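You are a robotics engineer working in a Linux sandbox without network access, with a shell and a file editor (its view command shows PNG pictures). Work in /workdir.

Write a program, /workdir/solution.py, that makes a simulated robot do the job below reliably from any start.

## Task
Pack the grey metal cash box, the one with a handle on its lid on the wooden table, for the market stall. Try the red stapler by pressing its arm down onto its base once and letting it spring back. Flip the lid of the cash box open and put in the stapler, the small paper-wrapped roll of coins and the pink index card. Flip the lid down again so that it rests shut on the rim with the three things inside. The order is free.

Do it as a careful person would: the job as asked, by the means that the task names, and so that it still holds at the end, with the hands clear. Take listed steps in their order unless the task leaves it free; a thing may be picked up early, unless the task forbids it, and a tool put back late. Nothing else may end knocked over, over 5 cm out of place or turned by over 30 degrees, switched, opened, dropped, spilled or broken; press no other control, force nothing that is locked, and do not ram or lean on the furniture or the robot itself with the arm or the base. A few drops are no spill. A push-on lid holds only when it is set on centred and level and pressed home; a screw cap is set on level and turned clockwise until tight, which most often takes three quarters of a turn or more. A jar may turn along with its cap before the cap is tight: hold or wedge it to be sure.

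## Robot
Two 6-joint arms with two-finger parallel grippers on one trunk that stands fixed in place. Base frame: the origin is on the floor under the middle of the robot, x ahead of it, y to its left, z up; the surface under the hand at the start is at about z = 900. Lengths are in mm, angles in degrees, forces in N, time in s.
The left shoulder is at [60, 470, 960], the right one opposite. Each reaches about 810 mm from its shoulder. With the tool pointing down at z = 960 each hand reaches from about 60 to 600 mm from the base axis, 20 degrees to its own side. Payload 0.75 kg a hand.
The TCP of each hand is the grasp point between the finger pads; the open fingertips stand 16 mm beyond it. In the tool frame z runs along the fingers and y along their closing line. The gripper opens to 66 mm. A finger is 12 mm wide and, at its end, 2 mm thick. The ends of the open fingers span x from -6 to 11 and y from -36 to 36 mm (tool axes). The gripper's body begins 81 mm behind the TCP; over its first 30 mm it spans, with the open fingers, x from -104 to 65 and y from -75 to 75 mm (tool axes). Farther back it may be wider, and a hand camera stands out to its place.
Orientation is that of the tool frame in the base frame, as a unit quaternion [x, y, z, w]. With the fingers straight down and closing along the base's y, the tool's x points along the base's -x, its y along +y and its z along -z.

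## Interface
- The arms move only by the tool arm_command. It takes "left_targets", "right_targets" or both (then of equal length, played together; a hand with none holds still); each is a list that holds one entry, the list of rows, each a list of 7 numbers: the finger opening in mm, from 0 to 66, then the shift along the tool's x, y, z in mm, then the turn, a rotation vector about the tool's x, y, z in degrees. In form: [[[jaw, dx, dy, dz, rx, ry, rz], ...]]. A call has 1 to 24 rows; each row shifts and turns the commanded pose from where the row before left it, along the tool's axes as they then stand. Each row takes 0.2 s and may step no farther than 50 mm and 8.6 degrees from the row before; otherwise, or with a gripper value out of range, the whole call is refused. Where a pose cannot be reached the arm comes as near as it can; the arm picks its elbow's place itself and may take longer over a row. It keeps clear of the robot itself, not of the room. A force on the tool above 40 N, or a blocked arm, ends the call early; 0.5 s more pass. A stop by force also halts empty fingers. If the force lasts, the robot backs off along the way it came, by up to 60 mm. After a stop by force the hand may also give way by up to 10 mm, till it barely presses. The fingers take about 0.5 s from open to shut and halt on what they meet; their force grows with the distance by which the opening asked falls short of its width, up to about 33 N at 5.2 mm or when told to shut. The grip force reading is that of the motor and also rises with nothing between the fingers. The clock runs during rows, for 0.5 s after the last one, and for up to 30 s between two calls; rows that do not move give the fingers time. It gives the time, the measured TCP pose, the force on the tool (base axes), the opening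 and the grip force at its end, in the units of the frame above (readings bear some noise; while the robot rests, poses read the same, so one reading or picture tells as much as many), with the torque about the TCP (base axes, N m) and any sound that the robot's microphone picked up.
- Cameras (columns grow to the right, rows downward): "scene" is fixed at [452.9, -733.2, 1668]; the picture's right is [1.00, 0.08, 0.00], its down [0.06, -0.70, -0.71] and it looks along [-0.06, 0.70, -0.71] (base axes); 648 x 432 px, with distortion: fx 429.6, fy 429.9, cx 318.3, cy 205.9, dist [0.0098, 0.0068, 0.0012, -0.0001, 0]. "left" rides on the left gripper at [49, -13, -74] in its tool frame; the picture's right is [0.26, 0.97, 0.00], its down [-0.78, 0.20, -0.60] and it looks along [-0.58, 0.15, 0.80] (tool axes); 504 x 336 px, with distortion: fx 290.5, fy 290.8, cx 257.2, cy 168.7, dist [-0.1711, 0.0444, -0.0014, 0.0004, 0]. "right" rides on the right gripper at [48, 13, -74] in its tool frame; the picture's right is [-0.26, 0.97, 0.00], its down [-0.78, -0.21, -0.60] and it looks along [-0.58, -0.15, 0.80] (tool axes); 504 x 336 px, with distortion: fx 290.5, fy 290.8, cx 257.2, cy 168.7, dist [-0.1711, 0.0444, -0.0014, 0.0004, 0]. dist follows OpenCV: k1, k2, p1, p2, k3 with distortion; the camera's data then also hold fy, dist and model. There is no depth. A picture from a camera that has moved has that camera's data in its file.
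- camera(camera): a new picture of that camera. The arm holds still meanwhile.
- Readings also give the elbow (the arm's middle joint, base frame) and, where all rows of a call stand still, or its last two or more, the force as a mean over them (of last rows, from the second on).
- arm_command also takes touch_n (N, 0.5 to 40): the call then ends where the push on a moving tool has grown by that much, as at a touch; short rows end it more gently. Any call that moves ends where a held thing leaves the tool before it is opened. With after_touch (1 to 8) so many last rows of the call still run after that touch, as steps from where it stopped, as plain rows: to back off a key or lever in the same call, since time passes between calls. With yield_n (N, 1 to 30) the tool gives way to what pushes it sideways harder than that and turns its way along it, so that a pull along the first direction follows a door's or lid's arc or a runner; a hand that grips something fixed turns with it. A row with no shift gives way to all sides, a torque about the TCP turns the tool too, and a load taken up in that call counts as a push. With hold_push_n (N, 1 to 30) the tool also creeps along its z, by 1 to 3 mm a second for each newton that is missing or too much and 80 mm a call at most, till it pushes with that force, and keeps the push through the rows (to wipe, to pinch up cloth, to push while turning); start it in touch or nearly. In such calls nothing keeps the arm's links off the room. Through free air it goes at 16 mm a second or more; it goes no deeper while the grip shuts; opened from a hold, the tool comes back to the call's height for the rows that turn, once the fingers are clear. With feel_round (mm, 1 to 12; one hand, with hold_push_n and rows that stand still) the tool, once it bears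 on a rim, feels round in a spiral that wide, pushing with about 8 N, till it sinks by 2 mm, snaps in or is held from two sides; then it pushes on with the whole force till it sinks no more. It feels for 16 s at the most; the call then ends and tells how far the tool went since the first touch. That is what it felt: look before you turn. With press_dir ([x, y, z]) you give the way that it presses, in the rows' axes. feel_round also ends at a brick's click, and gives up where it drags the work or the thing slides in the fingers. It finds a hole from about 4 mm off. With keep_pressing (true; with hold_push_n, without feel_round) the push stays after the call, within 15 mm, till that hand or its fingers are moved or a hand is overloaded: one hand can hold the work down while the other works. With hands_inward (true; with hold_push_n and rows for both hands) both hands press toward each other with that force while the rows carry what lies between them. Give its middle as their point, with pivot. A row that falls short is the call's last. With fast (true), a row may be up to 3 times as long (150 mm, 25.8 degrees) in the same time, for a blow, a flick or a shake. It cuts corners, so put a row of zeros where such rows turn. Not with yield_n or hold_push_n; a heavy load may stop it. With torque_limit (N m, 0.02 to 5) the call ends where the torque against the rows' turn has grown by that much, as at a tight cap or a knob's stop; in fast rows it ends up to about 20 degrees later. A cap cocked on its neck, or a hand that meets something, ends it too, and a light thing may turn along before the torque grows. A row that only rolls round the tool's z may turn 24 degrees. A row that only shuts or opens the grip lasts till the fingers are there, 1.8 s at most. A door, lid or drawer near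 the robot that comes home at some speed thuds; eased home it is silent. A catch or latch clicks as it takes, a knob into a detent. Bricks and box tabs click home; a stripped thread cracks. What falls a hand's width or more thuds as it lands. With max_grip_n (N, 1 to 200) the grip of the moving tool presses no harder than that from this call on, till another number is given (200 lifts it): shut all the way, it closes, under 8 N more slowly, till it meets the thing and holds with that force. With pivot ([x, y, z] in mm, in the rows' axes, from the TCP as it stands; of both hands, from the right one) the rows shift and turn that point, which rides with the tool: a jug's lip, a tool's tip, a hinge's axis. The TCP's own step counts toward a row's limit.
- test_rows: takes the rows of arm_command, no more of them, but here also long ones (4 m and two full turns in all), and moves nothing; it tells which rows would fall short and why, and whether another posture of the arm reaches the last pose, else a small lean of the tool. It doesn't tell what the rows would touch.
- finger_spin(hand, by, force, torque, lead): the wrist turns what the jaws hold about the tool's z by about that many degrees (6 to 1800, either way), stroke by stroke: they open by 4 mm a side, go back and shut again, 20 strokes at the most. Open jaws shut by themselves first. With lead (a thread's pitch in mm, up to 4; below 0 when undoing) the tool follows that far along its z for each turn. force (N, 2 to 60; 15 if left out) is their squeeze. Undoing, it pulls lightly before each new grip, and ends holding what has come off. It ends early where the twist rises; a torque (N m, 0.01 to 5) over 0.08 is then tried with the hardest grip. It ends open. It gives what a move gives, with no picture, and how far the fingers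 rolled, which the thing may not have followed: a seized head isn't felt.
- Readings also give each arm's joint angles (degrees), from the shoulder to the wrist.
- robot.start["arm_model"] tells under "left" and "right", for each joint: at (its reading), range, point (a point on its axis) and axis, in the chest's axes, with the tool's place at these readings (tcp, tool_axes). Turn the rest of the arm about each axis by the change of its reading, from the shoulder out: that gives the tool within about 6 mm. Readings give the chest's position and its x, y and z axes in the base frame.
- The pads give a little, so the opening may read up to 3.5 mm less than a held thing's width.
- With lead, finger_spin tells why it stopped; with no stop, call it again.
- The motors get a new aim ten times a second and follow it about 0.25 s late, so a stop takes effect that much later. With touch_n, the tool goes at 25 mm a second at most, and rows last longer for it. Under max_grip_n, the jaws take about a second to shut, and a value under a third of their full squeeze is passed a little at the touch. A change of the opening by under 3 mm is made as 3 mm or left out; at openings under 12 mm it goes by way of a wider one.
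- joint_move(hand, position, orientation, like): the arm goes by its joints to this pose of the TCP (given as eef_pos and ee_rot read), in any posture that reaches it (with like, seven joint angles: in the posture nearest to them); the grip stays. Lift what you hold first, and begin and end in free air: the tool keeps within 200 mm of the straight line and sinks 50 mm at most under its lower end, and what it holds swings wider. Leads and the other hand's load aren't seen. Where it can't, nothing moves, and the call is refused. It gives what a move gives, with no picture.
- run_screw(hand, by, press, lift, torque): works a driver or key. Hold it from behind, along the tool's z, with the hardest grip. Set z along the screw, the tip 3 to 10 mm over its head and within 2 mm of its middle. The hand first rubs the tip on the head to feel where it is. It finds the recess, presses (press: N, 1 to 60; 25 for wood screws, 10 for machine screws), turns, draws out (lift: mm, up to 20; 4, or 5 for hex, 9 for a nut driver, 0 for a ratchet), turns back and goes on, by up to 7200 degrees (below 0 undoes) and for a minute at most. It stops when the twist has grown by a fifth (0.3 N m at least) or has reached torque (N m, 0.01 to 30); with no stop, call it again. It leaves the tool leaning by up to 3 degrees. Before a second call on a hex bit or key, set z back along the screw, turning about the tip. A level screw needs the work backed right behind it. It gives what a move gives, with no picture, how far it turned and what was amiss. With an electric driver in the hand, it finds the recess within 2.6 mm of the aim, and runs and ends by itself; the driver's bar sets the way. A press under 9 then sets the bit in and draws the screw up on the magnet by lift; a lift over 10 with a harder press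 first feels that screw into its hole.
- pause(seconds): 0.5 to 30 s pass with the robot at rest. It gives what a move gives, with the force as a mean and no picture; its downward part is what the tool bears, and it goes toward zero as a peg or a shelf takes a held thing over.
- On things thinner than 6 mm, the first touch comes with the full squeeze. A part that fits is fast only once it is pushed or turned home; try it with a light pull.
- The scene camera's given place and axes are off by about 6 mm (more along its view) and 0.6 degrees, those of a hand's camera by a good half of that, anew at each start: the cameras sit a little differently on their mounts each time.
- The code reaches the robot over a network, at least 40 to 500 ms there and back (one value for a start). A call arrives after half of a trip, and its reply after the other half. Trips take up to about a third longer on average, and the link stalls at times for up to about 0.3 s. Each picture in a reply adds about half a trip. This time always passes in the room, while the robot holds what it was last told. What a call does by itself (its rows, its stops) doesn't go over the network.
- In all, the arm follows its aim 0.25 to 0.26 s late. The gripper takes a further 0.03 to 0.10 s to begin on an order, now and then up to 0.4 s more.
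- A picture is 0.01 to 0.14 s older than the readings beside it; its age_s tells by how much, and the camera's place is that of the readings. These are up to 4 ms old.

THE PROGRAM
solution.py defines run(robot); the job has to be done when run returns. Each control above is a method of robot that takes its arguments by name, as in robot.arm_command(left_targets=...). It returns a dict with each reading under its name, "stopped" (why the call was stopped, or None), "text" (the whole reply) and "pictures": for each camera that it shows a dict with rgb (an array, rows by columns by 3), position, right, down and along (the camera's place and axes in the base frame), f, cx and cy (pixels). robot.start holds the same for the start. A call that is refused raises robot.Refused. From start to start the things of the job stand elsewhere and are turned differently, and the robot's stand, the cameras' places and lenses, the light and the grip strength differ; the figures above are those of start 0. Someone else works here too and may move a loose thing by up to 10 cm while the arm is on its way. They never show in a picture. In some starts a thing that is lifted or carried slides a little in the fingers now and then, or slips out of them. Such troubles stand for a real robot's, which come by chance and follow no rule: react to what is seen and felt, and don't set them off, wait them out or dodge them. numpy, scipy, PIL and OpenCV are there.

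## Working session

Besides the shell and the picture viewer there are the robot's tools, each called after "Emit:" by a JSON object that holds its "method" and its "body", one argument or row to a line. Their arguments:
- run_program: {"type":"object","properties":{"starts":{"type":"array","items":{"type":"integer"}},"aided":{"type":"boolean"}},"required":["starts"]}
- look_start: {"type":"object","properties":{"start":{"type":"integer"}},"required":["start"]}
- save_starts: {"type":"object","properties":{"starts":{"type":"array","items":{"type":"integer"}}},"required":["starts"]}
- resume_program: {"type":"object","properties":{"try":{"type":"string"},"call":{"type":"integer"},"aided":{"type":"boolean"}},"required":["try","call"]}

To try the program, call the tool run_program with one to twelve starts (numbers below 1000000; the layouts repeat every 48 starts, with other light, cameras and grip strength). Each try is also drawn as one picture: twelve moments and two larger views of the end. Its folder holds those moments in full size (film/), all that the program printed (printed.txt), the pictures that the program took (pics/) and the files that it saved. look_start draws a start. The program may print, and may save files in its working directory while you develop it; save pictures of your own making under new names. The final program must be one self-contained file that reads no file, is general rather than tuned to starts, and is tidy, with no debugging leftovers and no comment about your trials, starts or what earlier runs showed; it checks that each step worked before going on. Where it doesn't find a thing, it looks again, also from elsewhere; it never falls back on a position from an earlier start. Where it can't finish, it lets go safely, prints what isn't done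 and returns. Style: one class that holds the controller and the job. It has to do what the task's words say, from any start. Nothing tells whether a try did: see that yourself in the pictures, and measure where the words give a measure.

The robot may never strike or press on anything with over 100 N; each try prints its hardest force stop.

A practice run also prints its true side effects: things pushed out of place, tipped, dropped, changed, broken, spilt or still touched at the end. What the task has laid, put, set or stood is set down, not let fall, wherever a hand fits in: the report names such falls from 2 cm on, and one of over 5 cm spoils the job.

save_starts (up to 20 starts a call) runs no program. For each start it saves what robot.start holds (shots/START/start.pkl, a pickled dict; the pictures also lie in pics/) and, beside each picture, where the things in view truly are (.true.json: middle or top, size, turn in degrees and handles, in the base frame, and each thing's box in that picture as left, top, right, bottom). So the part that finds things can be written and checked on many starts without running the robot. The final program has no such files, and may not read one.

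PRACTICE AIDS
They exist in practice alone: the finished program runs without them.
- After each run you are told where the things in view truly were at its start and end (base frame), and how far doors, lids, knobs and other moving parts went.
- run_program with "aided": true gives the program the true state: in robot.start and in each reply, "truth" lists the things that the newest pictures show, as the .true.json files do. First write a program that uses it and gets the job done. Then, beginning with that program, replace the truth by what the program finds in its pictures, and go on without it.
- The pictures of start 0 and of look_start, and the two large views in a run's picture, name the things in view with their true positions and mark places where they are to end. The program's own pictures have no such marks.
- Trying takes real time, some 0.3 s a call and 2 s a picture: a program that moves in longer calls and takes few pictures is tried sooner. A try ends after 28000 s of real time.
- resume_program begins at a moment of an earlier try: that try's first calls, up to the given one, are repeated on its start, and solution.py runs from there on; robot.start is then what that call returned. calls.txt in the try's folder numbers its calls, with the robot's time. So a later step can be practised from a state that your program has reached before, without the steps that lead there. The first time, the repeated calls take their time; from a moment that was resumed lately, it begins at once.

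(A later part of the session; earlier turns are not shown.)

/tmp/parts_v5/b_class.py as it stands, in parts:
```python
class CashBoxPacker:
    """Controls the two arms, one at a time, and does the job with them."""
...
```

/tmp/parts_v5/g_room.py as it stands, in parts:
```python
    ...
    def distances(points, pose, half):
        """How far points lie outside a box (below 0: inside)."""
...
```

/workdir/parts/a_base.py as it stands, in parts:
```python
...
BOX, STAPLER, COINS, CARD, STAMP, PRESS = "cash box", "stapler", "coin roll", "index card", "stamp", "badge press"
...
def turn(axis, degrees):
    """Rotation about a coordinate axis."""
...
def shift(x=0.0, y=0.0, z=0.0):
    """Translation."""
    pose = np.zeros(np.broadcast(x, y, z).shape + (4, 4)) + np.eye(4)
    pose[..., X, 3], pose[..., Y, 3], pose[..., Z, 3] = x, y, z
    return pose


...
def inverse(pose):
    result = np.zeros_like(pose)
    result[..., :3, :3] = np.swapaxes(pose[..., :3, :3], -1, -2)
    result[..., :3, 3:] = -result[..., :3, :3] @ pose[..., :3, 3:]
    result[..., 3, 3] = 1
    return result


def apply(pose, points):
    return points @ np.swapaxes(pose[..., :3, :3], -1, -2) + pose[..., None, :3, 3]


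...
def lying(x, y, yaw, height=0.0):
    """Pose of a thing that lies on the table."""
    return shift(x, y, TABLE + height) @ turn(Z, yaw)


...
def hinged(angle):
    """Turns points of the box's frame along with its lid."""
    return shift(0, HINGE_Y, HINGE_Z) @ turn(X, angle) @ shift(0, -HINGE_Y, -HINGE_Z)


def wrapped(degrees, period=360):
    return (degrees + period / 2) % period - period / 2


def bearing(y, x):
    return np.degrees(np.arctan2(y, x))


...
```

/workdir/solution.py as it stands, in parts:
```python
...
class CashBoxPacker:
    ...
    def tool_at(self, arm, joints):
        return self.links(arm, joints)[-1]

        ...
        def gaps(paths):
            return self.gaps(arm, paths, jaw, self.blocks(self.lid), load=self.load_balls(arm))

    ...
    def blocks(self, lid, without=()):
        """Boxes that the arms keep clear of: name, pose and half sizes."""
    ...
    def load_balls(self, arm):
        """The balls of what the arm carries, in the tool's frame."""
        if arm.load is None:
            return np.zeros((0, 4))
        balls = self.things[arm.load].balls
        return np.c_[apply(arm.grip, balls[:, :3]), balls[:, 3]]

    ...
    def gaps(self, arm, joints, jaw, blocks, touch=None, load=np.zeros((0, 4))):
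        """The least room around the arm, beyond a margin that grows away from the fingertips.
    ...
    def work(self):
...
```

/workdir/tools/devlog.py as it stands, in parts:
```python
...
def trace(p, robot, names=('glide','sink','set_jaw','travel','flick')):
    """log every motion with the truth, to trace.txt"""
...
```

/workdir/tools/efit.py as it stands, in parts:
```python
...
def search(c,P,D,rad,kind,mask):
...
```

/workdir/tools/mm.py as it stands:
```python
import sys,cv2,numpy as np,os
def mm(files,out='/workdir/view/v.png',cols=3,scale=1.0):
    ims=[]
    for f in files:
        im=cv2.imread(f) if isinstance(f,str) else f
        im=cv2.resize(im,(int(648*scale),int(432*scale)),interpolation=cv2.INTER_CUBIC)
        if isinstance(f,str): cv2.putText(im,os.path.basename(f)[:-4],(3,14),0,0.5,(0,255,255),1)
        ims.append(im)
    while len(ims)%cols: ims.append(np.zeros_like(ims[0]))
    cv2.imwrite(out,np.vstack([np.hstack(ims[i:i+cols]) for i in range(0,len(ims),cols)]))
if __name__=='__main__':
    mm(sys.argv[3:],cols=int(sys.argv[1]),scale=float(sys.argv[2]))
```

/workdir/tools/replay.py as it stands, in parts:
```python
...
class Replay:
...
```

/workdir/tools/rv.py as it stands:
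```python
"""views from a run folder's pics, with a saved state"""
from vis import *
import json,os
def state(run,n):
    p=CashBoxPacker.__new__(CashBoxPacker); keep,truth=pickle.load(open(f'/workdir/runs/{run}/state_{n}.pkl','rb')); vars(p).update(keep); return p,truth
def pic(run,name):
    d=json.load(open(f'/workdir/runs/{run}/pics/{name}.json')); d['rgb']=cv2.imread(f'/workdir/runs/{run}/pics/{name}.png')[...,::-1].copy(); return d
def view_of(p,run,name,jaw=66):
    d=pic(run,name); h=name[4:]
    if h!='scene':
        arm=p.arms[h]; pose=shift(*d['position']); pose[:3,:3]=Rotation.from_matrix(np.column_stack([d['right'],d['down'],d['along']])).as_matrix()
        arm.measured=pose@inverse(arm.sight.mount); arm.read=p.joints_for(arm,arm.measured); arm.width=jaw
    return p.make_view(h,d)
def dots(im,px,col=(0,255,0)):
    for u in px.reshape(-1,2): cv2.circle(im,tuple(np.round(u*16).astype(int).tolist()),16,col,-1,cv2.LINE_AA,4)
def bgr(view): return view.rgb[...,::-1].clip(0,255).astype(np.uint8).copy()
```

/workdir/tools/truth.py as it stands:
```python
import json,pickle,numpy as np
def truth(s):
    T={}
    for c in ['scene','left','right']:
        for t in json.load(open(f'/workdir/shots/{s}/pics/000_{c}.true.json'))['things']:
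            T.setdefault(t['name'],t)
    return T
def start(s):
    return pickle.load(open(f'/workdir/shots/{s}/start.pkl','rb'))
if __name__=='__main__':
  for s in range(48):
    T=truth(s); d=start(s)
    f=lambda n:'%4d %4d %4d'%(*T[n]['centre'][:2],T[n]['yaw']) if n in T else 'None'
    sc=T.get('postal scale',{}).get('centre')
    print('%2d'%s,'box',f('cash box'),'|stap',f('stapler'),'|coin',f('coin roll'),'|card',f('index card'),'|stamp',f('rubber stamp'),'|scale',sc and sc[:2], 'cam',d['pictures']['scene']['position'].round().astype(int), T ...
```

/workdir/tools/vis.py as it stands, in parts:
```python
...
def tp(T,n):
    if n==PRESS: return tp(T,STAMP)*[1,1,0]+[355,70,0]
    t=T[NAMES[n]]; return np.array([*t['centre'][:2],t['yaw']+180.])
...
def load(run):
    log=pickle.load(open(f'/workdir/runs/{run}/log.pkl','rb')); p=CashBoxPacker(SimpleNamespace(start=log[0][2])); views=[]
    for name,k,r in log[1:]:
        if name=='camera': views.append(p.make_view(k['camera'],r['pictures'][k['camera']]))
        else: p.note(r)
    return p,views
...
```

```bash
cd /workdir && grep -n "^PULL\|^LOWERING" /tmp/parts_v4/a_base.py; grep -A24 "def shut_lid" /tmp/parts_v4/k_lid.py | tail -14; for r in runs/038* runs/039*; do echo "== $r"; grep -A22 -m1 ">> shut_lid" $r/trace.txt | grep -B4 -m1 ">> inspect" | head -4 | sed -E 's/ (stap|coin|inde)\[[^]]*\]//g' | cut -c1-130; done
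```

```text
51:PULL = [(-95, 95), (-50, 50), (18, 30), (-50, 50), (-12, 30), (0, 1)]
55:PULL_ANGLES = np.array([LID_OPEN, LID_OPEN, 88, 70])
56:LOWERING_MARKS = [(68, 158, 3), (50, 156, -1), (30, 156, -3), (15, 158, -3), (6.5, 160, -3), (5.5, 186, -3), (3, 215, 12)]
        self.glide(arm, poses[2:4], 12, False)
        arm.jaw = OPEN
        self.glide(arm, poses[4], 5, False)
        self.glide(arm, poses[5:-3], 14)
        self.glide(arm, poses[-3], 6)
        self.glide(arm, poses[-2], 4, False)
        self.glide(arm, poses[-1], free=False)
        self.latched = "click" in self.heard
        self.inspect(arm)
        if self.lid:
            raise Setback("the lid is still open")

    def press_home(self):
        """Press the lid down where its catch was not heard to take."""
== runs/038_start11
245 glide r [ 486 -234 1018] e [ 2 -2 -2] F [2 0 5] el119 w 65.8  lid10.5  
246 glide r [ 480 -231  995] e [ 2  0 -1] F [8 3 5] el121 w 65.5  lid2.6  
247 glide r [ 459 -234  991] e [ 2 -1  0] F [18 12 -4] el125 w 65.1  cash[550,-169,926,-91,0] lid0.7  
248 glide r [ 423 -235 1006] e [-2 -1 -4] F [11 11 -5] el129 w 65.5  cash[542,-174,926,-95,0] lid-0.0 click 
== runs/038_start15
269 glide r [ 473 -169 1019] e [ 1  1 -1] F [4 2 4] el109 w 66.0  lid11.4  
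270 glide r [ 466 -169  994] e [ 0  0 -2] F [3 1 4] el112 w 66.0  lid2.6  
271 glide r [ 450 -174  991] e [ 4 -5 -1] F [16 12 -6] el114 w 65.6  cash[526,-236,926,-90,0] lid1.5  
272 glide r [ 412 -172 1004] e [ 0 -3 -5] F [10 12 -8] el117 w 66.0  cash[502,-225,926,-80,0] lid5.8  
== runs/038_start43
== runs/038_start7
195 glide r [ 541 -174 1018] e [ 1  1 -2] F [-8  1 -1] el82 w 66.0  cash[622,-106,926,-3,0] lid10.6  
196 glide r [ 539 -180  993] e [ 0  3 -3] F [4 7 1] el84 w 66.0  lid2.0  
197 glide r [ 536 -200  992] e [-1  3  0] F [20 10 -8] el85 w 65.8  cash[614,-121,926,1,0] lid1.4  
198 glide r [ 535 -238 1011] e [ 0 -3  2] F [16  4 -4] el87 w 66.0  cash[609,-128,926,4,0] lid-0.0 click 
== runs/039_start0
244 glide r [ 446 -236 1024] e [-2 -2 -4] F [2 1 4] el90 w 65.9  lid12.6  
245 glide r [ 445 -233 1003] e [ 0 -2 -3] F [ 0 -1  2] el91 w 65.9  lid5.4  
246 glide r [ 430 -215 1004] e [ 4 -3 -2] F [ -3 -18  -3] el89 w 65.5  cash[523,-238,926,-142,0] lid5.7  
247 glide r [ 406 -190 1015] e [0 2 1] F [ -6 -17  -1] el86 w 65.5  cash[512,-232,926,-145,0] lid-0.0 click 
== runs/039_start12
== runs/039_start15
220 glide r [ 457 -167 1027] e [ 0 -1 -2] F [2 2 4] el107 w 66.0  lid13.9  
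221 glide r [ 453 -166 1005] e [ 1 -1 -1] F [2 1 3] el109 w 66.0  lid6.4  
222 glide r [ 424 -164 1004] e [-1  1 -2] F [10 14 -3] el112 w 66.0  cash[519,-242,926,-91,0] lid-0.0 click 
223 glide r [ 395 -164 1011] e [-2  0 -3] F [ 9 14 -3] el115 w 66.0   
== runs/039_start17
257 glide r [ 398  -15 1016] e [ -4  -1 -13] F [-19 -11  -3] el73 w 65.7  cash[458,69,926,14,0] lid9.9  
258 glide r [402 -21 998] e [-1 -1 -7] F [-15  -8  -1] el72 w 65.7  lid3.7  
259 glide r [ 408  -47 1002] e [-1 -2 -4] F [18 13 -4] el75 w 65.4  lid-0.0 click 
260 glide r [ 414  -76 1009] e [-1 -3 -5] F [20 11 -4] el77 w 65.4   
== runs/039_start22
254 glide r [ 500 -319 1025] e [-2  0 -3] F [3 2 4] el90 w 66.0  cash[598,-331,926,-143,0] lid13.2  
255 glide r [ 498 -316 1003] e [ 0 -1 -2] F [6 1 4] el92 w 66.0  lid5.7  
256 glide r [ 484 -300 1004] e [ 2 -6 -2] F [ -5 -18  -4] el91 w 66.0  cash[583,-324,926,-148,0] lid5.9  
257 glide r [ 464 -271 1013] e [-1  0  0] F [-10 -15  -1] el89 w 66.0  cash[578,-322,926,-149,0] lid-0.0 click 
== runs/039_start25
368 glide r [ 517 -266 1020] e [ 2 -1 -9] F [0 0 4] el82 w 66.1  cash[579,-193,926,4,0] lid11.6  
369 glide r [ 516 -271 1001] e [ 0 -1 -5] F [3 1 3] el83 w 65.9  lid5.1  
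370 glide r [ 518 -296 1006] e [0 0 0] F [-18   2  -3] el82 w 65.7  lid-0.0 click 
371 glide r [ 520 -326 1013] e [ 0 -1 -1] F [-19   3  -2] el81 w 65.7   
== runs/039_start3
== runs/039_start36
== runs/039_start39
309 glide l [ 435   93 1023] e [-4 -3 -5] F [ 1 -2  5] el106 w 65.9  cash[522,40,926,-169,0] lid12.6  
310 glide l [ 437  101 1003] e [-1 -1 -2] F [ 1 -3  3] el108 w 65.9  lid5.5  
311 glide l [431 125 999] e [-2 -2 -6] F [ 18 -16  -8] el112 w 65.9  cash[512,58,926,-173,0] lid4.2  
312 glide l [ 426  155 1008] e [-2  0 -5] F [15 -9 -8] el116 w 65.9  cash[502,76,926,-178,0] lid7.1  
== runs/039_start43
== runs/039_start44
258 glide r [ 565 -300 1025] e [ 0 -1 -4] F [ 3 -1  5] el107 w 66.1  lid12.8  
259 glide r [ 560 -298 1004] e [ 0  0 -2] F [6 0 3] el110 w 66.1  lid5.5  
260 glide r [ 535 -292 1004] e [ 1  0 -1] F [21  8 -7] el113 w 65.7  cash[637,-229,926,-109,0] lid5.8  
261 glide r [ 506 -284 1013] e [-1  1 -1] F [14  8 -7] el117 w 66.1  cash[623,-232,926,-114,0] lid7.9  
== runs/039_start9
307 glide r [ 475 -178 1024] e [-2 -2 -5] F [2 0 4] el84 w 66.0  lid12.5  
308 glide r [ 473 -174 1003] e [ 1  0 -2] F [2 1 3] el85 w 66.0  lid5.6  
309 glide r [ 454 -166 1000] e [ 3 -7 -6] F [  2 -14  -2] el85 w 66.0  cash[555,-157,926,-128,0] lid4.4  
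310 glide r [ 424 -145 1011] e [-2 -1 -3] F [ 1  0 -9] el84 w 65.7  cash[549,-156,926,-130,0] lid-0.0 click 
```

```bash
cd /workdir/tools && cat > t_hook.py <<'E'
from vis import *
import re,os
for run in sorted(r for r in os.listdir('/workdir/runs') if r[:3] in sys.argv[1].split(',')):
    L=open(f'/workdir/runs/{run}/trace.txt').read().split('\n'); i=[k for k,l in enumerate(L) if '>> shut_lid' in l]
    if not i: continue
    seg=[]
    for l in L[i[0]:]:
        if '>> inspect' in l or 'SETBACK' in l: break
        seg.append(l)
    g=[l for l in seg if ' glide ' in l]; see=[l for l in seg if ' see ' in l]
    if len(g)<7: continue
    e=np.array(re.search(r'cash\[([^]]*)\]',see[-1]).group(1).split(),float)
    log=pickle.load(open(f'/workdir/runs/{run}/log.pkl','rb')); out=''
    for l in g[-6:]:
        c=int(l.split()[0]); hand={'l':'left','r':'right'}[l.split()[2]]; r=log[c][2]; T={t['name']:t for t in r['truth']}
        pos=np.array(re.search(r'\[([^]]*)\]',l).group(1).split(),float); R=Rotation.from_quat(r[hand+'_ee_rot']).as_matrix()
        w=r[hand+'_grip_width']; down=-np.sign(R[2,1])*R[:,1]
        tip=pos+16*R[:,2]+w/2*down+2.8*R[:,0]; a=T['cash box lid']['now']; lid=lying(*(tp(T,BOX)+e))@hinged(a)
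        q=apply(inverse(lid),tip[None])[0]; d=lid[:3,:3].T@R[:,2]
        out+=' | %2.0f r%.0f h%.0f d%.0f'%(a,q[1]+86,q[2]-54,bearing(-d[2],-d[1]))
    print(run[:3],run[9:].rjust(2),'x%4.0f az%3.0f'%(q[0],bearing(d[0],-d[1])),out)
E
python3 t_hook.py 038,039,040
```

```text
038 11 x -75 az 10  | 69 r166 h15 d-78 | 61 r153 h23 d-50 | 10 r155 h-1 d9 |  3 r159 h-2 d17 |  1 r167 h-1 d19 | -0 r190 h16 d20
038 15 x  62 az-10  | 68 r171 h-2 d-81 | 63 r162 h-0 d-52 | 11 r173 h-5 d5 |  3 r178 h-4 d14 |  2 r182 h-4 d15 |  6 r188 h-5 d12
038  7 x  77 az -7  | 70 r162 h14 d-80 | 62 r152 h20 d-47 | 11 r154 h-1 d10 |  2 r157 h-3 d18 |  1 r157 h-2 d19 | -0 r185 h20 d21
039  0 x -76 az  7  | 70 r165 h11 d-79 | 61 r151 h20 d-49 | 13 r158 h-1 d6 |  5 r158 h-2 d14 |  6 r158 h-2 d14 | -0 r177 h25 d20
039 15 x  69 az -0  | 69 r164 h12 d-80 | 60 r150 h22 d-48 | 14 r157 h-1 d9 |  6 r158 h-3 d18 | -0 r185 h13 d24 | -0 r214 h20 d24
039 17 x  78 az 16  | 69 r162 h16 d-81 | 61 r152 h16 d-46 | 10 r158 h-2 d13 |  4 r163 h-3 d19 | -0 r189 h12 d22 | -0 r219 h19 d22
039 22 x -72 az  6  | 69 r163 h13 d-75 | 60 r151 h19 d-44 | 13 r160 h-2 d11 |  6 r161 h-4 d20 |  6 r161 h-3 d19 | -0 r190 h22 d25
039 25 x  71 az -0  | 70 r165 h14 d-79 | 60 r150 h22 d-48 | 12 r157 h-2 d14 |  5 r160 h-4 d21 | -0 r185 h15 d26 | -0 r215 h22 d26
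039 39 x -76 az  7  | 69 r163 h13 d-80 | 60 r152 h19 d-46 | 13 r157 h-2 d8 |  6 r161 h-3 d15 |  4 r161 h-3 d16 |  7 r167 h-3 d14
039 44 x -99 az 12  | 68 r163 h17 d-90 | 61 r151 h23 d-49 | 13 r155 h1 d5 |  6 r157 h-1 d13 |  6 r157 h-2 d13 |  8 r167 h-0 d11
039  9 x -80 az  5  | 69 r164 h13 d-91 | 59 r148 h22 d-47 | 12 r158 h-0 d4 |  6 r158 h-3 d11 |  4 r157 h-2 d12 | -0 r185 h21 d17
040 49 x  -4 az 13  | 69 r163 h14 d-84 | 62 r153 h20 d-51 | 14 r157 h-0 d1 |  6 r157 h-2 d9 | -0 r192 h15 d15 | -0 r217 h26 d15
040 50 x   7 az -3  | 69 r164 h14 d-80 | 62 r153 h17 d-47 | 13 r160 h-1 d7 |  5 r160 h-2 d14 |  4 r161 h-3 d15 |  7 r161 h-2 d12
040 52 x  -4 az -5  | 70 r161 h11 d-83 | 63 r152 h15 d-46 | 14 r160 h-3 d9 |  5 r162 h-4 d17 |  4 r162 h-5 d18 |  8 r161 h-4 d15
040 53 x  -5 az  4  | 70 r164 h12 d-81 | 61 r153 h18 d-48 | 13 r159 h-0 d5 |  5 r159 h-2 d14 |  5 r160 h-2 d14 |  8 r160 h-2 d11
040 56 x   3 az  1  | 68 r165 h15 d-77 | 60 r150 h21 d-48 | 13 r158 h-1 d3 |  4 r158 h-3 d12 |  4 r158 h-3 d12 |  8 r158 h-3 d9
040 58 x   4 az -6  | 70 r164 h12 d-84 | 61 r152 h19 d-48 | 12 r156 h-0 d5 |  5 r157 h-1 d12 |  3 r158 h-2 d14 |  7 r157 h-1 d10
040 60 x  -1 az -0  | 69 r163 h13 d-78 | 61 r150 h19 d-48 | 14 r158 h-3 d10 |  6 r159 h-4 d19 |  6 r158 h-5 d19 | -0 r193 h24 d25
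040 61 x   3 az -0  | 69 r166 h14 d-75 | 60 r153 h21 d-46 | 11 r161 h1 d9 |  3 r161 h-1 d17 |  4 r161 h-0 d17 |  8 r162 h-1 d13
040 62 x  -4 az  2  | 70 r163 h15 d-81 | 62 r152 h19 d-48 | 12 r156 h-1 d7 |  5 r157 h-3 d14 |  5 r157 h-3 d14 |  9 r157 h-2 d10
040 84 x   3 az  9  | 70 r167 h15 d-90 | 62 r155 h20 d-50 | 13 r162 h-1 d15 |  5 r163 h-3 d24 | -0 r190 h16 d28 | -0 r215 h26 d28
```

```bash
cd /workdir && cat tools/tr.sh; grep -n ">>\|<<" runs/040_start84/trace.txt | cut -d: -f2- | cut -c1-70 | head -30 | paste - - ; grep -B14 -A3 -m1 "SETBACK put" runs/040_start84/trace.txt | cut -c1-170;  grep -B8 -A3 -m1 "SETBACK put" runs/040_start49/trace.txt | cut -c1-170
```

```text
#!/bin/sh
# tr.sh run from to : compact trace between call numbers
awk -v a=$2 -v b=$3 '$1>=a && $1<=b' /workdir/runs/$1/trace.txt | grep -v -E "^[0-9]+ (set_jaw|travel) .*w [0-9.]+ +$" | sed -e 's/  */ /g' | cut -c1-${4:-170}
2 >> survey t=1 cpu=0 real=1	15 >> try_stapler t=24 cpu=6 real=42
34 >> open_lid t=58 cpu=7 real=88	34 >> set_aside stapler  [399. -37. 160.] t=58 cpu=12 real=98
34 >> take  stapler  t=58 cpu=16 real=108	48 >> put   t=84 cpu=17 real=139
77 >> inspect  t=132 cpu=19 real=225	79 >> pack index card t=135 cpu=20 real=232
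79 >> drag_card   t=135 cpu=21 real=233	98 >> drag_card   t=169 cpu=23 real=286
113 >> take  index card  t=187 cpu=25 real=317	124 >> put   t=205 cpu=25 real=344
125 << SETBACK put stopped in row 15 (left hand): the held thing left 	125 << SETBACK pack stopped in row 15 (left hand): the held thing left
125 >> recover t=209 cpu=26 real=354	128 >> inspect t=213 cpu=26 real=360
131 >> open_lid t=218 cpu=27 real=368	150 >> inspect  t=258 cpu=33 real=435
152 >> pack index card t=262 cpu=34 real=442	152 >> inspect t=262 cpu=34 real=442
156 >> pack coin roll t=275 cpu=35 real=461	156 >> take  coin roll  t=275 cpu=37 real=462
170 >> put   t=297 cpu=38 real=495	181 >> inspect t=316 cpu=38 real=532
184 >> pack stapler t=320 cpu=40 real=540	184 >> shut_lid t=320 cpu=41 real=541
202 >> inspect  t=360 cpu=42 real=607	204 << SETBACK pack the open lid was in the way of the stapler
204 >> recover t=362 cpu=42 real=611	205 >> inspect t=365 cpu=42 real=614
113 >> take  index card  t=187 cpu=25 real=317
113 set_jaw l [316 339 994] e [1 0 0] F [ 2 -2 -8] el114 w 66.0   
114 travel l [245 282 968] e [ 0  0 -1] F [1 0 4] el116 w 66.0   
115   see l index card True  inde[-3.8 -0.2 -0.2] cash[-2.2 -3.6  1.2] lid 105.0
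116 travel l [228 223 929] e [0 0 0] F [0 6 4] el112 w 66.0   
117   see l None False  cash[-2.5 -3.5  1.3] lid 105.0
118 set_jaw l [228 223 930] e [ 0 -1  0] F [-1  7  5] el112 w 55.9   
119 glide l [249 242 923] e [0 0 2] F [  1 -14  -8] el116 w 55.9   
121   see l None False  cash[-2.5 -3.6  1.3] lid 105.0
122 glide l [266 259 915] e [ 0 -1  1] F [  1 -13  -8] el119 w 55.9   
123 set_jaw l [266 259 916] e [1 0 1] F [  3 -12  -2] el119 w 1.1  inde[315,309,907,47,6]  
124 glide l [ 308  260 1004] e [-1  1 -1] F [  0   0 -10] el114 w 0.9  inde[356,311,990,47,12]  
124 >> put   t=205 cpu=25 real=344
125 travel l [ 301  -47 1047] e [0 0 0] F [0 0 1] el84 w 0.0  cash[409,-14,926,-23,0] inde[464,-67,931,-31,157] lid-0.0 thud, click stopped in row 15 (left hand): the hel
125 << SETBACK put stopped in row 15 (left hand): the held thing left the tool; the commanded pose is now the measured one
125 << SETBACK pack stopped in row 15 (left hand): the held thing left the tool; the commanded pose is now the measured one
125 >> recover t=209 cpu=26 real=354
126 set_jaw l [ 301  -47 1047] e [0 0 0] F [-1 -3  1] el84 w 13.0  inde[455,-63,930,-29,158]  
158 set_jaw r [ 462 -300  965] e [ 1 -1  3] F [14  3 -2] el61 w 37.1   
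159 glide r [ 445 -291  940] e [0 0 1] F [22  5  0] el69 w 37.1   
160   see r None False  cash[ 0.2  1.  -0.6] lid 105.0
161 glide r [ 430 -285  919] e [ 0 -1  0] F [20  5 -2] el75 w 37.1   
162 set_jaw r [ 430 -285  919] e [ 0 -1  0] F [15  2  0] el75 w 24.6  coin[417,-268,913,-51,0]  
163 glide r [ 431 -284  987] e [ 0  0 -3] F [ -1  -1 -11] el68 w 24.6  coin[417,-267,980,-51,0]  
163 >> put   t=307 cpu=34 real=516
164 travel r [ 496 -254 1026] e [0 0 0] F [ 0  0 -2] el64 w 0.0  coin[504,-251,912,5,0]  stopped in row 12 (right hand): the held thing left the tool
164 << SETBACK put stopped in row 12 (right hand): the held thing left the tool; the commanded pose is now the measured one
164 << SETBACK pack stopped in row 12 (right hand): the held thing left the tool; the commanded pose is now the measured one
164 >> recover t=311 cpu=34 real=524
165 set_jaw r [ 495 -254 1026] e [-1  0  0] F [-15  -7  -8] el64 w 33.1   
```

```bash
cd /workdir && sh tools/tr.sh 040_start84 60 80; ls runs/040_start84 runs/040_start84/film | head -40 | tr '\n' ' '; cd tools; cat > t_trav.py <<'E'
from vis import *
from replay import Replay,Done
run,call=sys.argv[1],int(sys.argv[2])
log=pickle.load(open(f'/workdir/runs/{run}/log.pkl','rb')); ns={}; exec(open(f'/workdir/runs/{run}/solution.py').read(),ns)
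robot=Replay(log); p=ns['CashBoxPacker'](robot); dr=p.drive
def drive(arm,path,free=True):
    if robot.i==call-1:
        path=np.array(path); jaw=max(arm.jaw,arm.width)
        for b in p.blocks(p.lid):
            g=p.gaps(arm,path,jaw,[b],load=p.load_balls(arm)); g0=p.gaps(arm,path,jaw,[b])
            if g.min()<14: print(b[0],b[2],'\n  ',g.round().astype(int),'\n  ',g0.round().astype(int))
        print(p.tool_at(arm,path)[:,:3,3].round().astype(int).tolist()); print(path.round().astype(int).tolist()); raise SystemExit
    dr(arm,path,free)
p.drive=drive; p.work()
E
OMP_NUM_THREADS=1 python3 t_trav.py 040_start84 125
```

```text
62 see l stapler True stap[-3.1 -0.8 0.6] cash[-0.7 -0.3 0.1] lid 0.0
66 see r cash box True cash[-0.8 -0.9 0.2] lid 0.0
71 see r None False cash[ 0. -0.2 0. ] lid 0.0
72 glide r [ 338 -125 957] e [-1 0 -1] F [ -4 -11 5] el138 w 66.0 
73 glide r [ 344 -109 956] e [-2 -2 -2] F [-10 -16 3] el135 w 66.0 cash[400,-36,927,-20,0] 
74 seam_shows True true lid -0.0
75 flick r [ 356 -89 1035] e [0 0 0] F [ 1 -2 6] el125 w 66.0 cash[407,-18,927,-22,0] lid15.1 
76 glide r [ 403 66 1143] e [-1 1 -2] F [ -9 -15 -2] el81 w 66.0 cash[409,-14,927,-23,0] lid100.6 
77 glide r [ 362 29 1152] e [ 0 -1 1] F [ 8 16 2] el94 w 66.0 lid105.0 
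77 >> inspect t=132 cpu=19 real=225
79 see r cash box True cash[-2.1 -3.8 1.2] lid 105.0
79 lid_shows_shut False true lid 105.0
79 >> pack index card t=135 cpu=20 real=232
79 >> drag_card t=135 cpu=21 real=233
runs/040_start84: calls.txt film film.png log.pkl pics printed.txt solution.py state_131.pkl state_15.pkl state_152.pkl state_156.pkl state_184.pkl state_207.pkl state_216.pkl state_221.pkl state_226.pkl state_247.pkl state_274.pkl state_277.pkl state_280.pkl state_34.pkl state_79.pkl trace.txt  runs/040_start84/film: 00_0s.png 01_22s.png 02_54s.png 03_81s.png 04_108s.png 05_144s.png 06_179s.png 07_231s.png 08_290s.png 09_346s.png 10_435s.png 11_526s.png lid (120, 79, 4) 
   [15 15 15 15 15 15 14 -5 15 15 15 15 15 15 15 15 15 15] 
   [15 15 15 15 15 15 15 15 15 15 15 15 15 15 15 15 15 15]
lid (124, 2, 11) 
   [15 15 15 15 15 15 13 -2 15 15 15 15 15 15 15 15 15 15] 
   [15 15 15 15 15 15 15 15 15 15 15 15 15 15 15 15 15 15]
lid (2, 83, 11) 
   [14 15 15 15 15 15 15 15 15 15 15 15 15 15 15 15 15 15] 
   [14 15 15 15 15 15 15 15 15 15 15 15 15 15 15 15 15 15]
[[321, 252, 1036], [332, 246, 1070], [340, 239, 1104], [347, 224, 1136], [348, 199, 1157], [346, 166, 1166], [339, 130, 1165], [330, 97, 1158], [319, 63, 1147], [307, 33, 1133], [294, 3, 1115], [282, -22, 1094], [275, -46, 1068], [292, -53, 1044], [325, -38, 1038], [340, -29, 1038], [349, -23, 1039], [355, -19, 1039]]
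[[-71, 8, 111, 63, 99, -41], [-70, 4, 109, 65, 97, -39], [-70, 1, 106, 67, 95, -37], [-70, -1, 102, 69, 92, -34], [-71, -2, 98, 70, 88, -30], [-73, 0, 95, 70, 84, -27], [-75, 2, 93, 70, 79, -25], [-77, 4, 91, 69, 76, -22], [-79, 7, 89, 68, 72, -20], [-80, 9, 87, 67, 68, -17], [-82, 12, 86, 66, 65, -15], [-83, 15, 85, 65, 61, -12], [-83, 19, 84, 64, 56, -8], [-80, 21, 84, 64, 51, -2], [-76, 20, 86, 64, 49, 2], [-74, 20, 86, 64, 48, 3], [-73, 20, 87, 64, 48, 4], [-72, 19, 87, 64, 47, 5]]
```

```bash
cd /workdir && sh tools/tr.sh 040_start66 30 66 140; echo; grep -B7 "SETBACK drag_card\|SETBACK take\|SETBACK put" runs/040_start56/trace.txt | cut -c1-150 | head -30; echo; grep -B6 -A2 -m1 "no clear way" runs/040_start58/trace.txt | cut -c1-150
```

```text
30 glide l [306 238 967] e [0 0 5] F [-2 1 17] el109 w 14.6 arm2.5 
31 glide l [305 237 962] e [-1 -1 6] F [-3 -1 21] el110 w 14.8 arm5.0 
32 glide l [305 236 960] e [-1 -2 10] F [-5 2 23] el110 w 15.1 arm6.4 
33 glide l [304 236 955] e [-2 -2 11] F [-9 3 27] el111 w 15.4 arm8.7 thud 
34 glide l [305 236 955] e [-2 -2 14] F [-9 3 30] el111 w 15.7 arm9.0 
35 glide l [ 306 239 1005] e [ 0 1 -1] F [ 0 -1 -9] el103 w 14.0 arm-0.0 
35 >> open_lid t=67 cpu=9 real=94
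35 >> set_aside coin roll [438. 69. -8.] t=67 cpu=16 real=112
35 >> take coin roll t=67 cpu=21 real=122
38 see r coin roll True coin[ 2.3 -0.8 -1.6] cash[ 2.2 -0.7 1.1] lid 0.0
43 see r None False cash[ 2.2 -0.7 1.1] lid 0.0
45 glide r [ 433 -164 947] e [0 0 2] F [20 13 2] el68 w 37.0 
49 see r None False cash[ 2.2 -0.7 1.1] lid 0.0
50 glide r [ 430 -164 920] e [ 1 -2 -1] F [ 8 2 13] el72 w 36.4 
51 set_jaw r [ 430 -164 920] e [ 1 -2 -1] F [ 8 5 12] el72 w 25.5 coin[422,-157,913,136,1] 
52 glide r [ 428 -162 987] e [-1 0 -3] F [ 1 0 -11] el62 w 25.5 coin[420,-156,981,137,1] 
52 >> put t=106 cpu=22 real=168
53 travel r [ 311 -102 988] e [-1 0 -3] F [10 17 -2] el73 w 25.5 coin[309,-110,982,-83,2] 
54 see r None False cash[ 2.2 -0.7 1.1] lid 0.0
55 glide r [ 310 -104 931] e [-2 -2 -4] F [2 1 4] el81 w 25.5 coin[308,-112,925,-83,2] 
59 glide r [ 310 -103 919] e [-2 -1 -3] F [3 3 5] el82 w 25.5 coin[308,-111,913,-84,2] 
61 glide r [ 311 -102 919] e [-1 -1 3] F [ 1 2 12] el82 w 25.5 coin[309,-111,913,-84,2] 
62 sink r [ 311 -102 918] e [-1 -1 6] F [ 4 9 19] el82 w 25.5 
63 set_jaw r [ 312 -102 919] e [0 0 7] F [-1 -2 -2] el82 w 33.3 coin[308,-111,912,-84,0] 
64 glide r [308 -92 978] e [1 0 5] F [ 1 -1 -8] el73 w 33.3 

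194 set_jaw r [ 271 -231 1226] e [ 2 -1 -3] F [ -7  -8 -14] el54 w 66.0   
196 travel r [286 114 979] e [-3  8 -1] F [0 3 4] el92 w 66.0   
197   see r index card True  cash[5.3 2.4 0.5] inde[3.  1.3 0.6] lid 105.0
198 travel r [262  66 925] e [0 3 0] F [2 5 4] el104 w 66.0   
201   see r None False  cash[5.4 2.4 0.5] lid 105.0
202 set_jaw r [261  63 925] e [-1  0  0] F [ 4 13 -8] el105 w 55.8   
203 glide r [289  90 929] e [ 5  8 10] F [ -5 -16   4] el97 w 55.8   
203 << SETBACK take the hand has met something
--
219 set_jaw r [314 103 921] e [1 6 7] F [ -4 -15   4] el94 w 1.4  inde[360,133,912,-1,10]  
220 glide r [ 359   98 1010] e [2 1 6] F [ -1  -2 -10] el89 w 1.4  inde[404,127,1000,-1,11]  
220 >> put   t=405 cpu=51 real=671
223 travel r [ 467 -212 1030] e [ -8   2 -10] F [2 1 5] el103 w 1.4  inde[478,-164,1004,36,29]  
224   see r None False  cash[6.2 2.6 0.8] lid 105.0
225  glide r [ 468 -212  975] e [ -8   2 -10] F [4 0 6] el108 w 1.4  inde[479,-164,949,36,29]  
225 sink r [ 468 -212  975] e [ -8   2 -10] F [4 0 6] el108 w 1.4   
225 << SETBACK put the hand has met something
--
272 set_jaw r [ 268 -234 1226] e [-1 -4 -3] F [ -9  -8 -16] el55 w 65.6   
274 travel r [296 103 967] e [  1   1 -11] F [0 5 4] el93 w 65.6   
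275   see r index card True  cash[6.1 3.5 0.6] inde[1.9 2.6 0.9] lid 105.0
276 travel r [268  61 921] e [ 3 -2 -5] F [2 5 4] el104 w 65.6   
280   see r None False  cash[6.  3.5 0.6] lid 105.0
281 set_jaw r [264  62 924] e [-1  0 -1] F [ 2  7 -6] el104 w 55.8   
282 glide r [288  93 930] e [-1 12 11] F [ -4 -15   4] el96 w 55.8   
282 << SETBACK take the hand has met something

103   see l index card True  cash[-1.9  0.2  0.3] inde[-5.1 -1.1  0.2] lid 105.0
103   edge 287.1, card inside 18.8 true 21.0
103 >> take  index card  t=163 cpu=23 real=256
104 travel l [ 299  470 1159] e [0 0 2] F [ 1 -2 -8] el90 w 66.0   
104 set_jaw r [ 266 -232 1231] e [-3 -1  2] F [ 1 -1 -8] el52 w 66.0   
104 travel r [ 266 -232 1231] e [-3 -1  2] F [ 1 -1 -8] el52 w 66.0   
104 << SETBACK take no clear way
104 << SETBACK pack no clear way
104 >> recover t=169 cpu=24 real=263
```

```bash
cd /workdir/tools && cat > t_person.py <<'E'
"""moves of things while no hand is near"""
from vis import *
import os,re
for run in sorted(r for r in os.listdir('/workdir/runs') if r[:3] in sys.argv[1].split(',')):
    log=pickle.load(open(f'/workdir/runs/{run}/log.pkl','rb')); last={}; out=[]
    steps=[(int(l.split()[0]),' '.join(l.split(' t=')[0].split()[2:4])) for l in open(f'/workdir/runs/{run}/trace.txt') if '>>' in l]
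    near={}; tips_=[]
    for i,(name,k,r) in enumerate(log):
        if 'left_eef_pos' in r: tips_=np.array([r['left_eef_pos'],r['right_eef_pos']])
        for t in r.get('truth',[]):
            n=t['name']
            if n not in('cash box','stapler','coin roll','index card'): continue
            v=np.array([*t['centre'],t['yaw']]); half={'cash box':(125,90,60),'stapler':(75,19,40),'coin roll':(35,13,13),'index card':(63,38,1)}[n]
            d=CashBoxPacker.distances(np.float32(tips_),shift(*v[:3])@turn(Z,v[3]),half).min()
            if n in last and np.hypot(*(v-last[n])[:2])>8 and max(d,near[n])>22 and min(d,near[n])>8 and v[2]<930 and last[n][2]<930:
                st=[s for c,s in steps if c<i][-1]
                if out and out[-1][0]==n and i-out[-1][1]<4: out[-1][3]=v
                else: out.append([n,i,last[n],v,near[n],st])
            last[n]=v; near[n]=d
    for n,i,a,b,d,st in out:
        if np.hypot(*(b-a)[:2])>30: print(run[:3],run[9:],i,n[:5],a[[0,1,3]].astype(int),'->',(b-a)[:2].astype(int),int(wrapped(b[3]-a[3])),'hand',int(d),st)
E
python3 t_person.py 038,039,040
```

```text
038 11 132 coin  [ 354 -207  -99] -> [ 56 -73] 2 hand 74 take coin
038 15 27 stapl [ 409   58 -154] -> [-45 -58] 6 hand 53 try_stapler
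038 15 272 index [ 554 -231   99] -> [-25  17] 10 hand 106 shut_lid
038 43 44 cash  [ 527 -130  -94] -> [  5 -78] 0 hand 41 open_lid
038 43 135 index [ 381  243 -165] -> [35 26] 16 hand 841 put
039 0 265 coin  [ 473 -297  -89] -> [-22  40] -31 hand 74 slide_box [
039 15 76 index [353 213 164] -> [58  3] 0 hand 99 drag_card
039 17 63 coin  [ 427 -137   17] -> [83 37] 2 hand 89 take coin
039 22 276 coin  [ 531 -369   10] -> [-12  41] -31 hand 77 slide_box [
039 22 278 stapl [ 559 -295  154] -> [32 34] 1 hand 39 slide_box [
039 22 278 coin  [ 510 -327  -29] -> [32 34] 1 hand 75 slide_box [
039 22 278 index [ 544 -328  -98] -> [32 34] 1 hand 95 slide_box [
039 25 103 coin  [ 466 -213   85] -> [  6 -56] 0 hand 95 take coin
039 25 390 stapl [ 552 -213 -155] -> [ 17 -28] 33 hand 39 slide_box [
039 25 390 coin  [ 512 -175 -165] -> [  3 -56] 34 hand 75 slide_box [
039 25 391 coin  [ 515 -231 -131] -> [ 21 -39] 33 hand 77 slide_box [
039 25 391 index [ 629 -162  -45] -> [-36  13] 34 hand 105 slide_box [
039 25 393 stapl [ 595 -235  -80] -> [35  6] 1 hand 45 slide_box [
039 25 393 coin  [ 548 -264  -89] -> [36  5] 0 hand 79 slide_box [
039 25 393 index [ 586 -136   -2] -> [35  6] 0 hand 108 slide_box [
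039 39 78 coin  [ 494 -145 -127] -> [ 57 -55] -2 hand 83 take coin
039 9 25 stapl [367  33 -87] -> [75 17] 36 hand 51 try_stapler
039 9 330 coin  [ 534 -222 -147] -> [-27  27] -31 hand 73 slide_box [
039 9 331 coin  [ 507 -195 -178] -> [-18  33] -29 hand 72 slide_box [
039 9 333 stapl [ 524 -141  153] -> [43 41] -3 hand 40 slide_box [
039 9 333 coin  [ 484 -180  156] -> [41 42] -3 hand 77 slide_box [
039 9 333 index [ 603 -153  -97] -> [42 37] -3 hand 97 slide_box [
040 49 259 stapl [454  15 -38] -> [ 38 -20] -1 hand 24 slide_box [489.
040 49 259 coin  [376   2  -3] -> [ 37 -18] -2 hand 59 slide_box [489.
040 49 259 index [415 -21 -13] -> [ 37 -20] -1 hand 80 slide_box [489.
040 50 261 stapl [403  62 -49] -> [ -7 -37] 32 hand 41 slide_box [457.
040 50 261 coin  [454  99 116] -> [-35 -15] 32 hand 82 slide_box [457.
040 50 261 index [406  22 -73] -> [ 14 -29] 32 hand 97 slide_box [457.
040 50 262 coin  [419  84 148] -> [-37 -21] 34 hand 83 slide_box [457.
040 52 225 stapl [ 494 -139   44] -> [-140  -29] 8 hand 56 inspect
040 52 225 cash  [ 514 -118 -116] -> [-141  -26] 9 hand 19 inspect
040 52 225 coin  [ 521 -188 -134] -> [-133  -24] 9 hand 120 inspect
040 52 225 index [ 510 -144  -28] -> [-140  -26] 9 hand 100 inspect
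040 52 269 coin  [ 388 -213 -124] -> [-32  15] -32 hand 79 slide_box [446.
040 52 270 coin  [ 356 -198 -156] -> [-32   5] -24 hand 75 slide_box [446.
040 52 272 stapl [ 341 -139   -2] -> [65 43] 0 hand 37 slide_box [446.
040 52 272 coin  [ 324 -193 -180] -> [66 43] 0 hand 74 slide_box [446.
040 52 272 index [ 349 -154  -74] -> [64 43] 0 hand 93 slide_box [446.
040 53 267 stapl [ 503 -215 -142] -> [-46 -30] 9 hand 84 inspect
040 53 267 cash  [ 517 -167  -99] -> [-54 -29] 8 hand 23 inspect
040 53 267 coin  [ 514 -117    5] -> [-61 -29] 8 hand 91 inspect
040 53 267 index [ 544 -167   73] -> [-53 -24] 9 hand 122 inspect
040 56 393 stapl [ 479 -211 -146] -> [ 13 -28] -5 hand 63 shut_lid
040 56 393 index [ 475 -191   18] -> [ 15 -28] -5 hand 108 shut_lid
040 56 395 stapl [ 499 -264 -151] -> [-39 -78] -22 hand 69 inspect
040 56 395 cash  [ 517 -238   12] -> [-31 -87] -21 hand 30 inspect
040 56 395 coin  [ 456 -227 -160] -> [-23 -65] -21 hand 129 inspect
040 56 395 index [ 497 -243   13] -> [-31 -79] -22 hand 118 inspect
040 58 162 stapl [332  -1 -91] -> [ 38 -39] 8 hand 70 take stapler
040 58 212 index [ 580 -145    4] -> [  3 -30] -2 hand 100 shut_lid
040 60 276 stapl [ 429 -138   42] -> [ 12 -29] 0 hand 57 shut_lid
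040 60 276 coin  [ 372 -114   52] -> [ 12 -29] -1 hand 127 shut_lid
040 60 276 index [ 454 -113 -173] -> [ 13 -30] -1 hand 102 shut_lid
040 60 297 coin  [ 384 -143   51] -> [ 17 -55] 32 hand 80 slide_box [
040 60 298 coin  [ 401 -198   83] -> [ 32 -23] 34 hand 79 slide_box [
040 60 300 stapl [ 478 -166  111] -> [30 15] -1 hand 38 slide_box [
040 60 300 coin  [ 435 -211  121] -> [30 16] -1 hand 80 slide_box [
040 60 300 index [ 464 -133 -105] -> [31 15] 0 hand 94 slide_box [
040 61 267 index [ 469 -175 -158] -> [ 14 -27] -1 hand 101 shut_lid
040 61 269 cash  [ 512 -249   17] -> [ -65 -142] -18 hand 16 inspect
040 61 269 coin  [ 441 -244 -143] -> [ -61 -126] -24 hand 122 inspect
040 61 269 index [ 495 -226 -161] -> [ -57 -148] -23 hand 110 inspect
040 62 107 index [412 173   7] -> [  5 -52] -2 hand 67 drag_card
040 62 257 stapl [ 554 -185 -136] -> [-25  24] 1 hand 64 shut_lid
040 62 257 coin  [ 532 -275   42] -> [-24  23] 1 hand 129 shut_lid
040 62 257 index [ 537 -201  -40] -> [-24  23] 1 hand 101 shut_lid
040 62 259 stapl [ 508 -142 -135] -> [-57  -3] 13 hand 71 inspect
040 62 259 cash  [ 500 -161 -128] -> [-52  -4] 14 hand 31 inspect
040 62 259 coin  [ 487 -233   43] -> [-36  -5] 13 hand 134 inspect
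040 62 259 index [ 491 -159  -39] -> [-53  -6] 14 hand 111 inspect
040 62 295 coin  [ 451 -241   57] -> [-34  25] -32 hand 76 slide_box [
040 62 297 stapl [ 468 -159 -173] -> [31 13] 0 hand 38 slide_box [
040 62 297 coin  [ 395 -217    5] -> [31 13] 0 hand 78 slide_box [
040 62 297 index [ 444 -161  -77] -> [31 13] 0 hand 94 slide_box [
040 84 211 stapl [ 397  200 -144] -> [-26  62] -27 hand 86 take stapler
```

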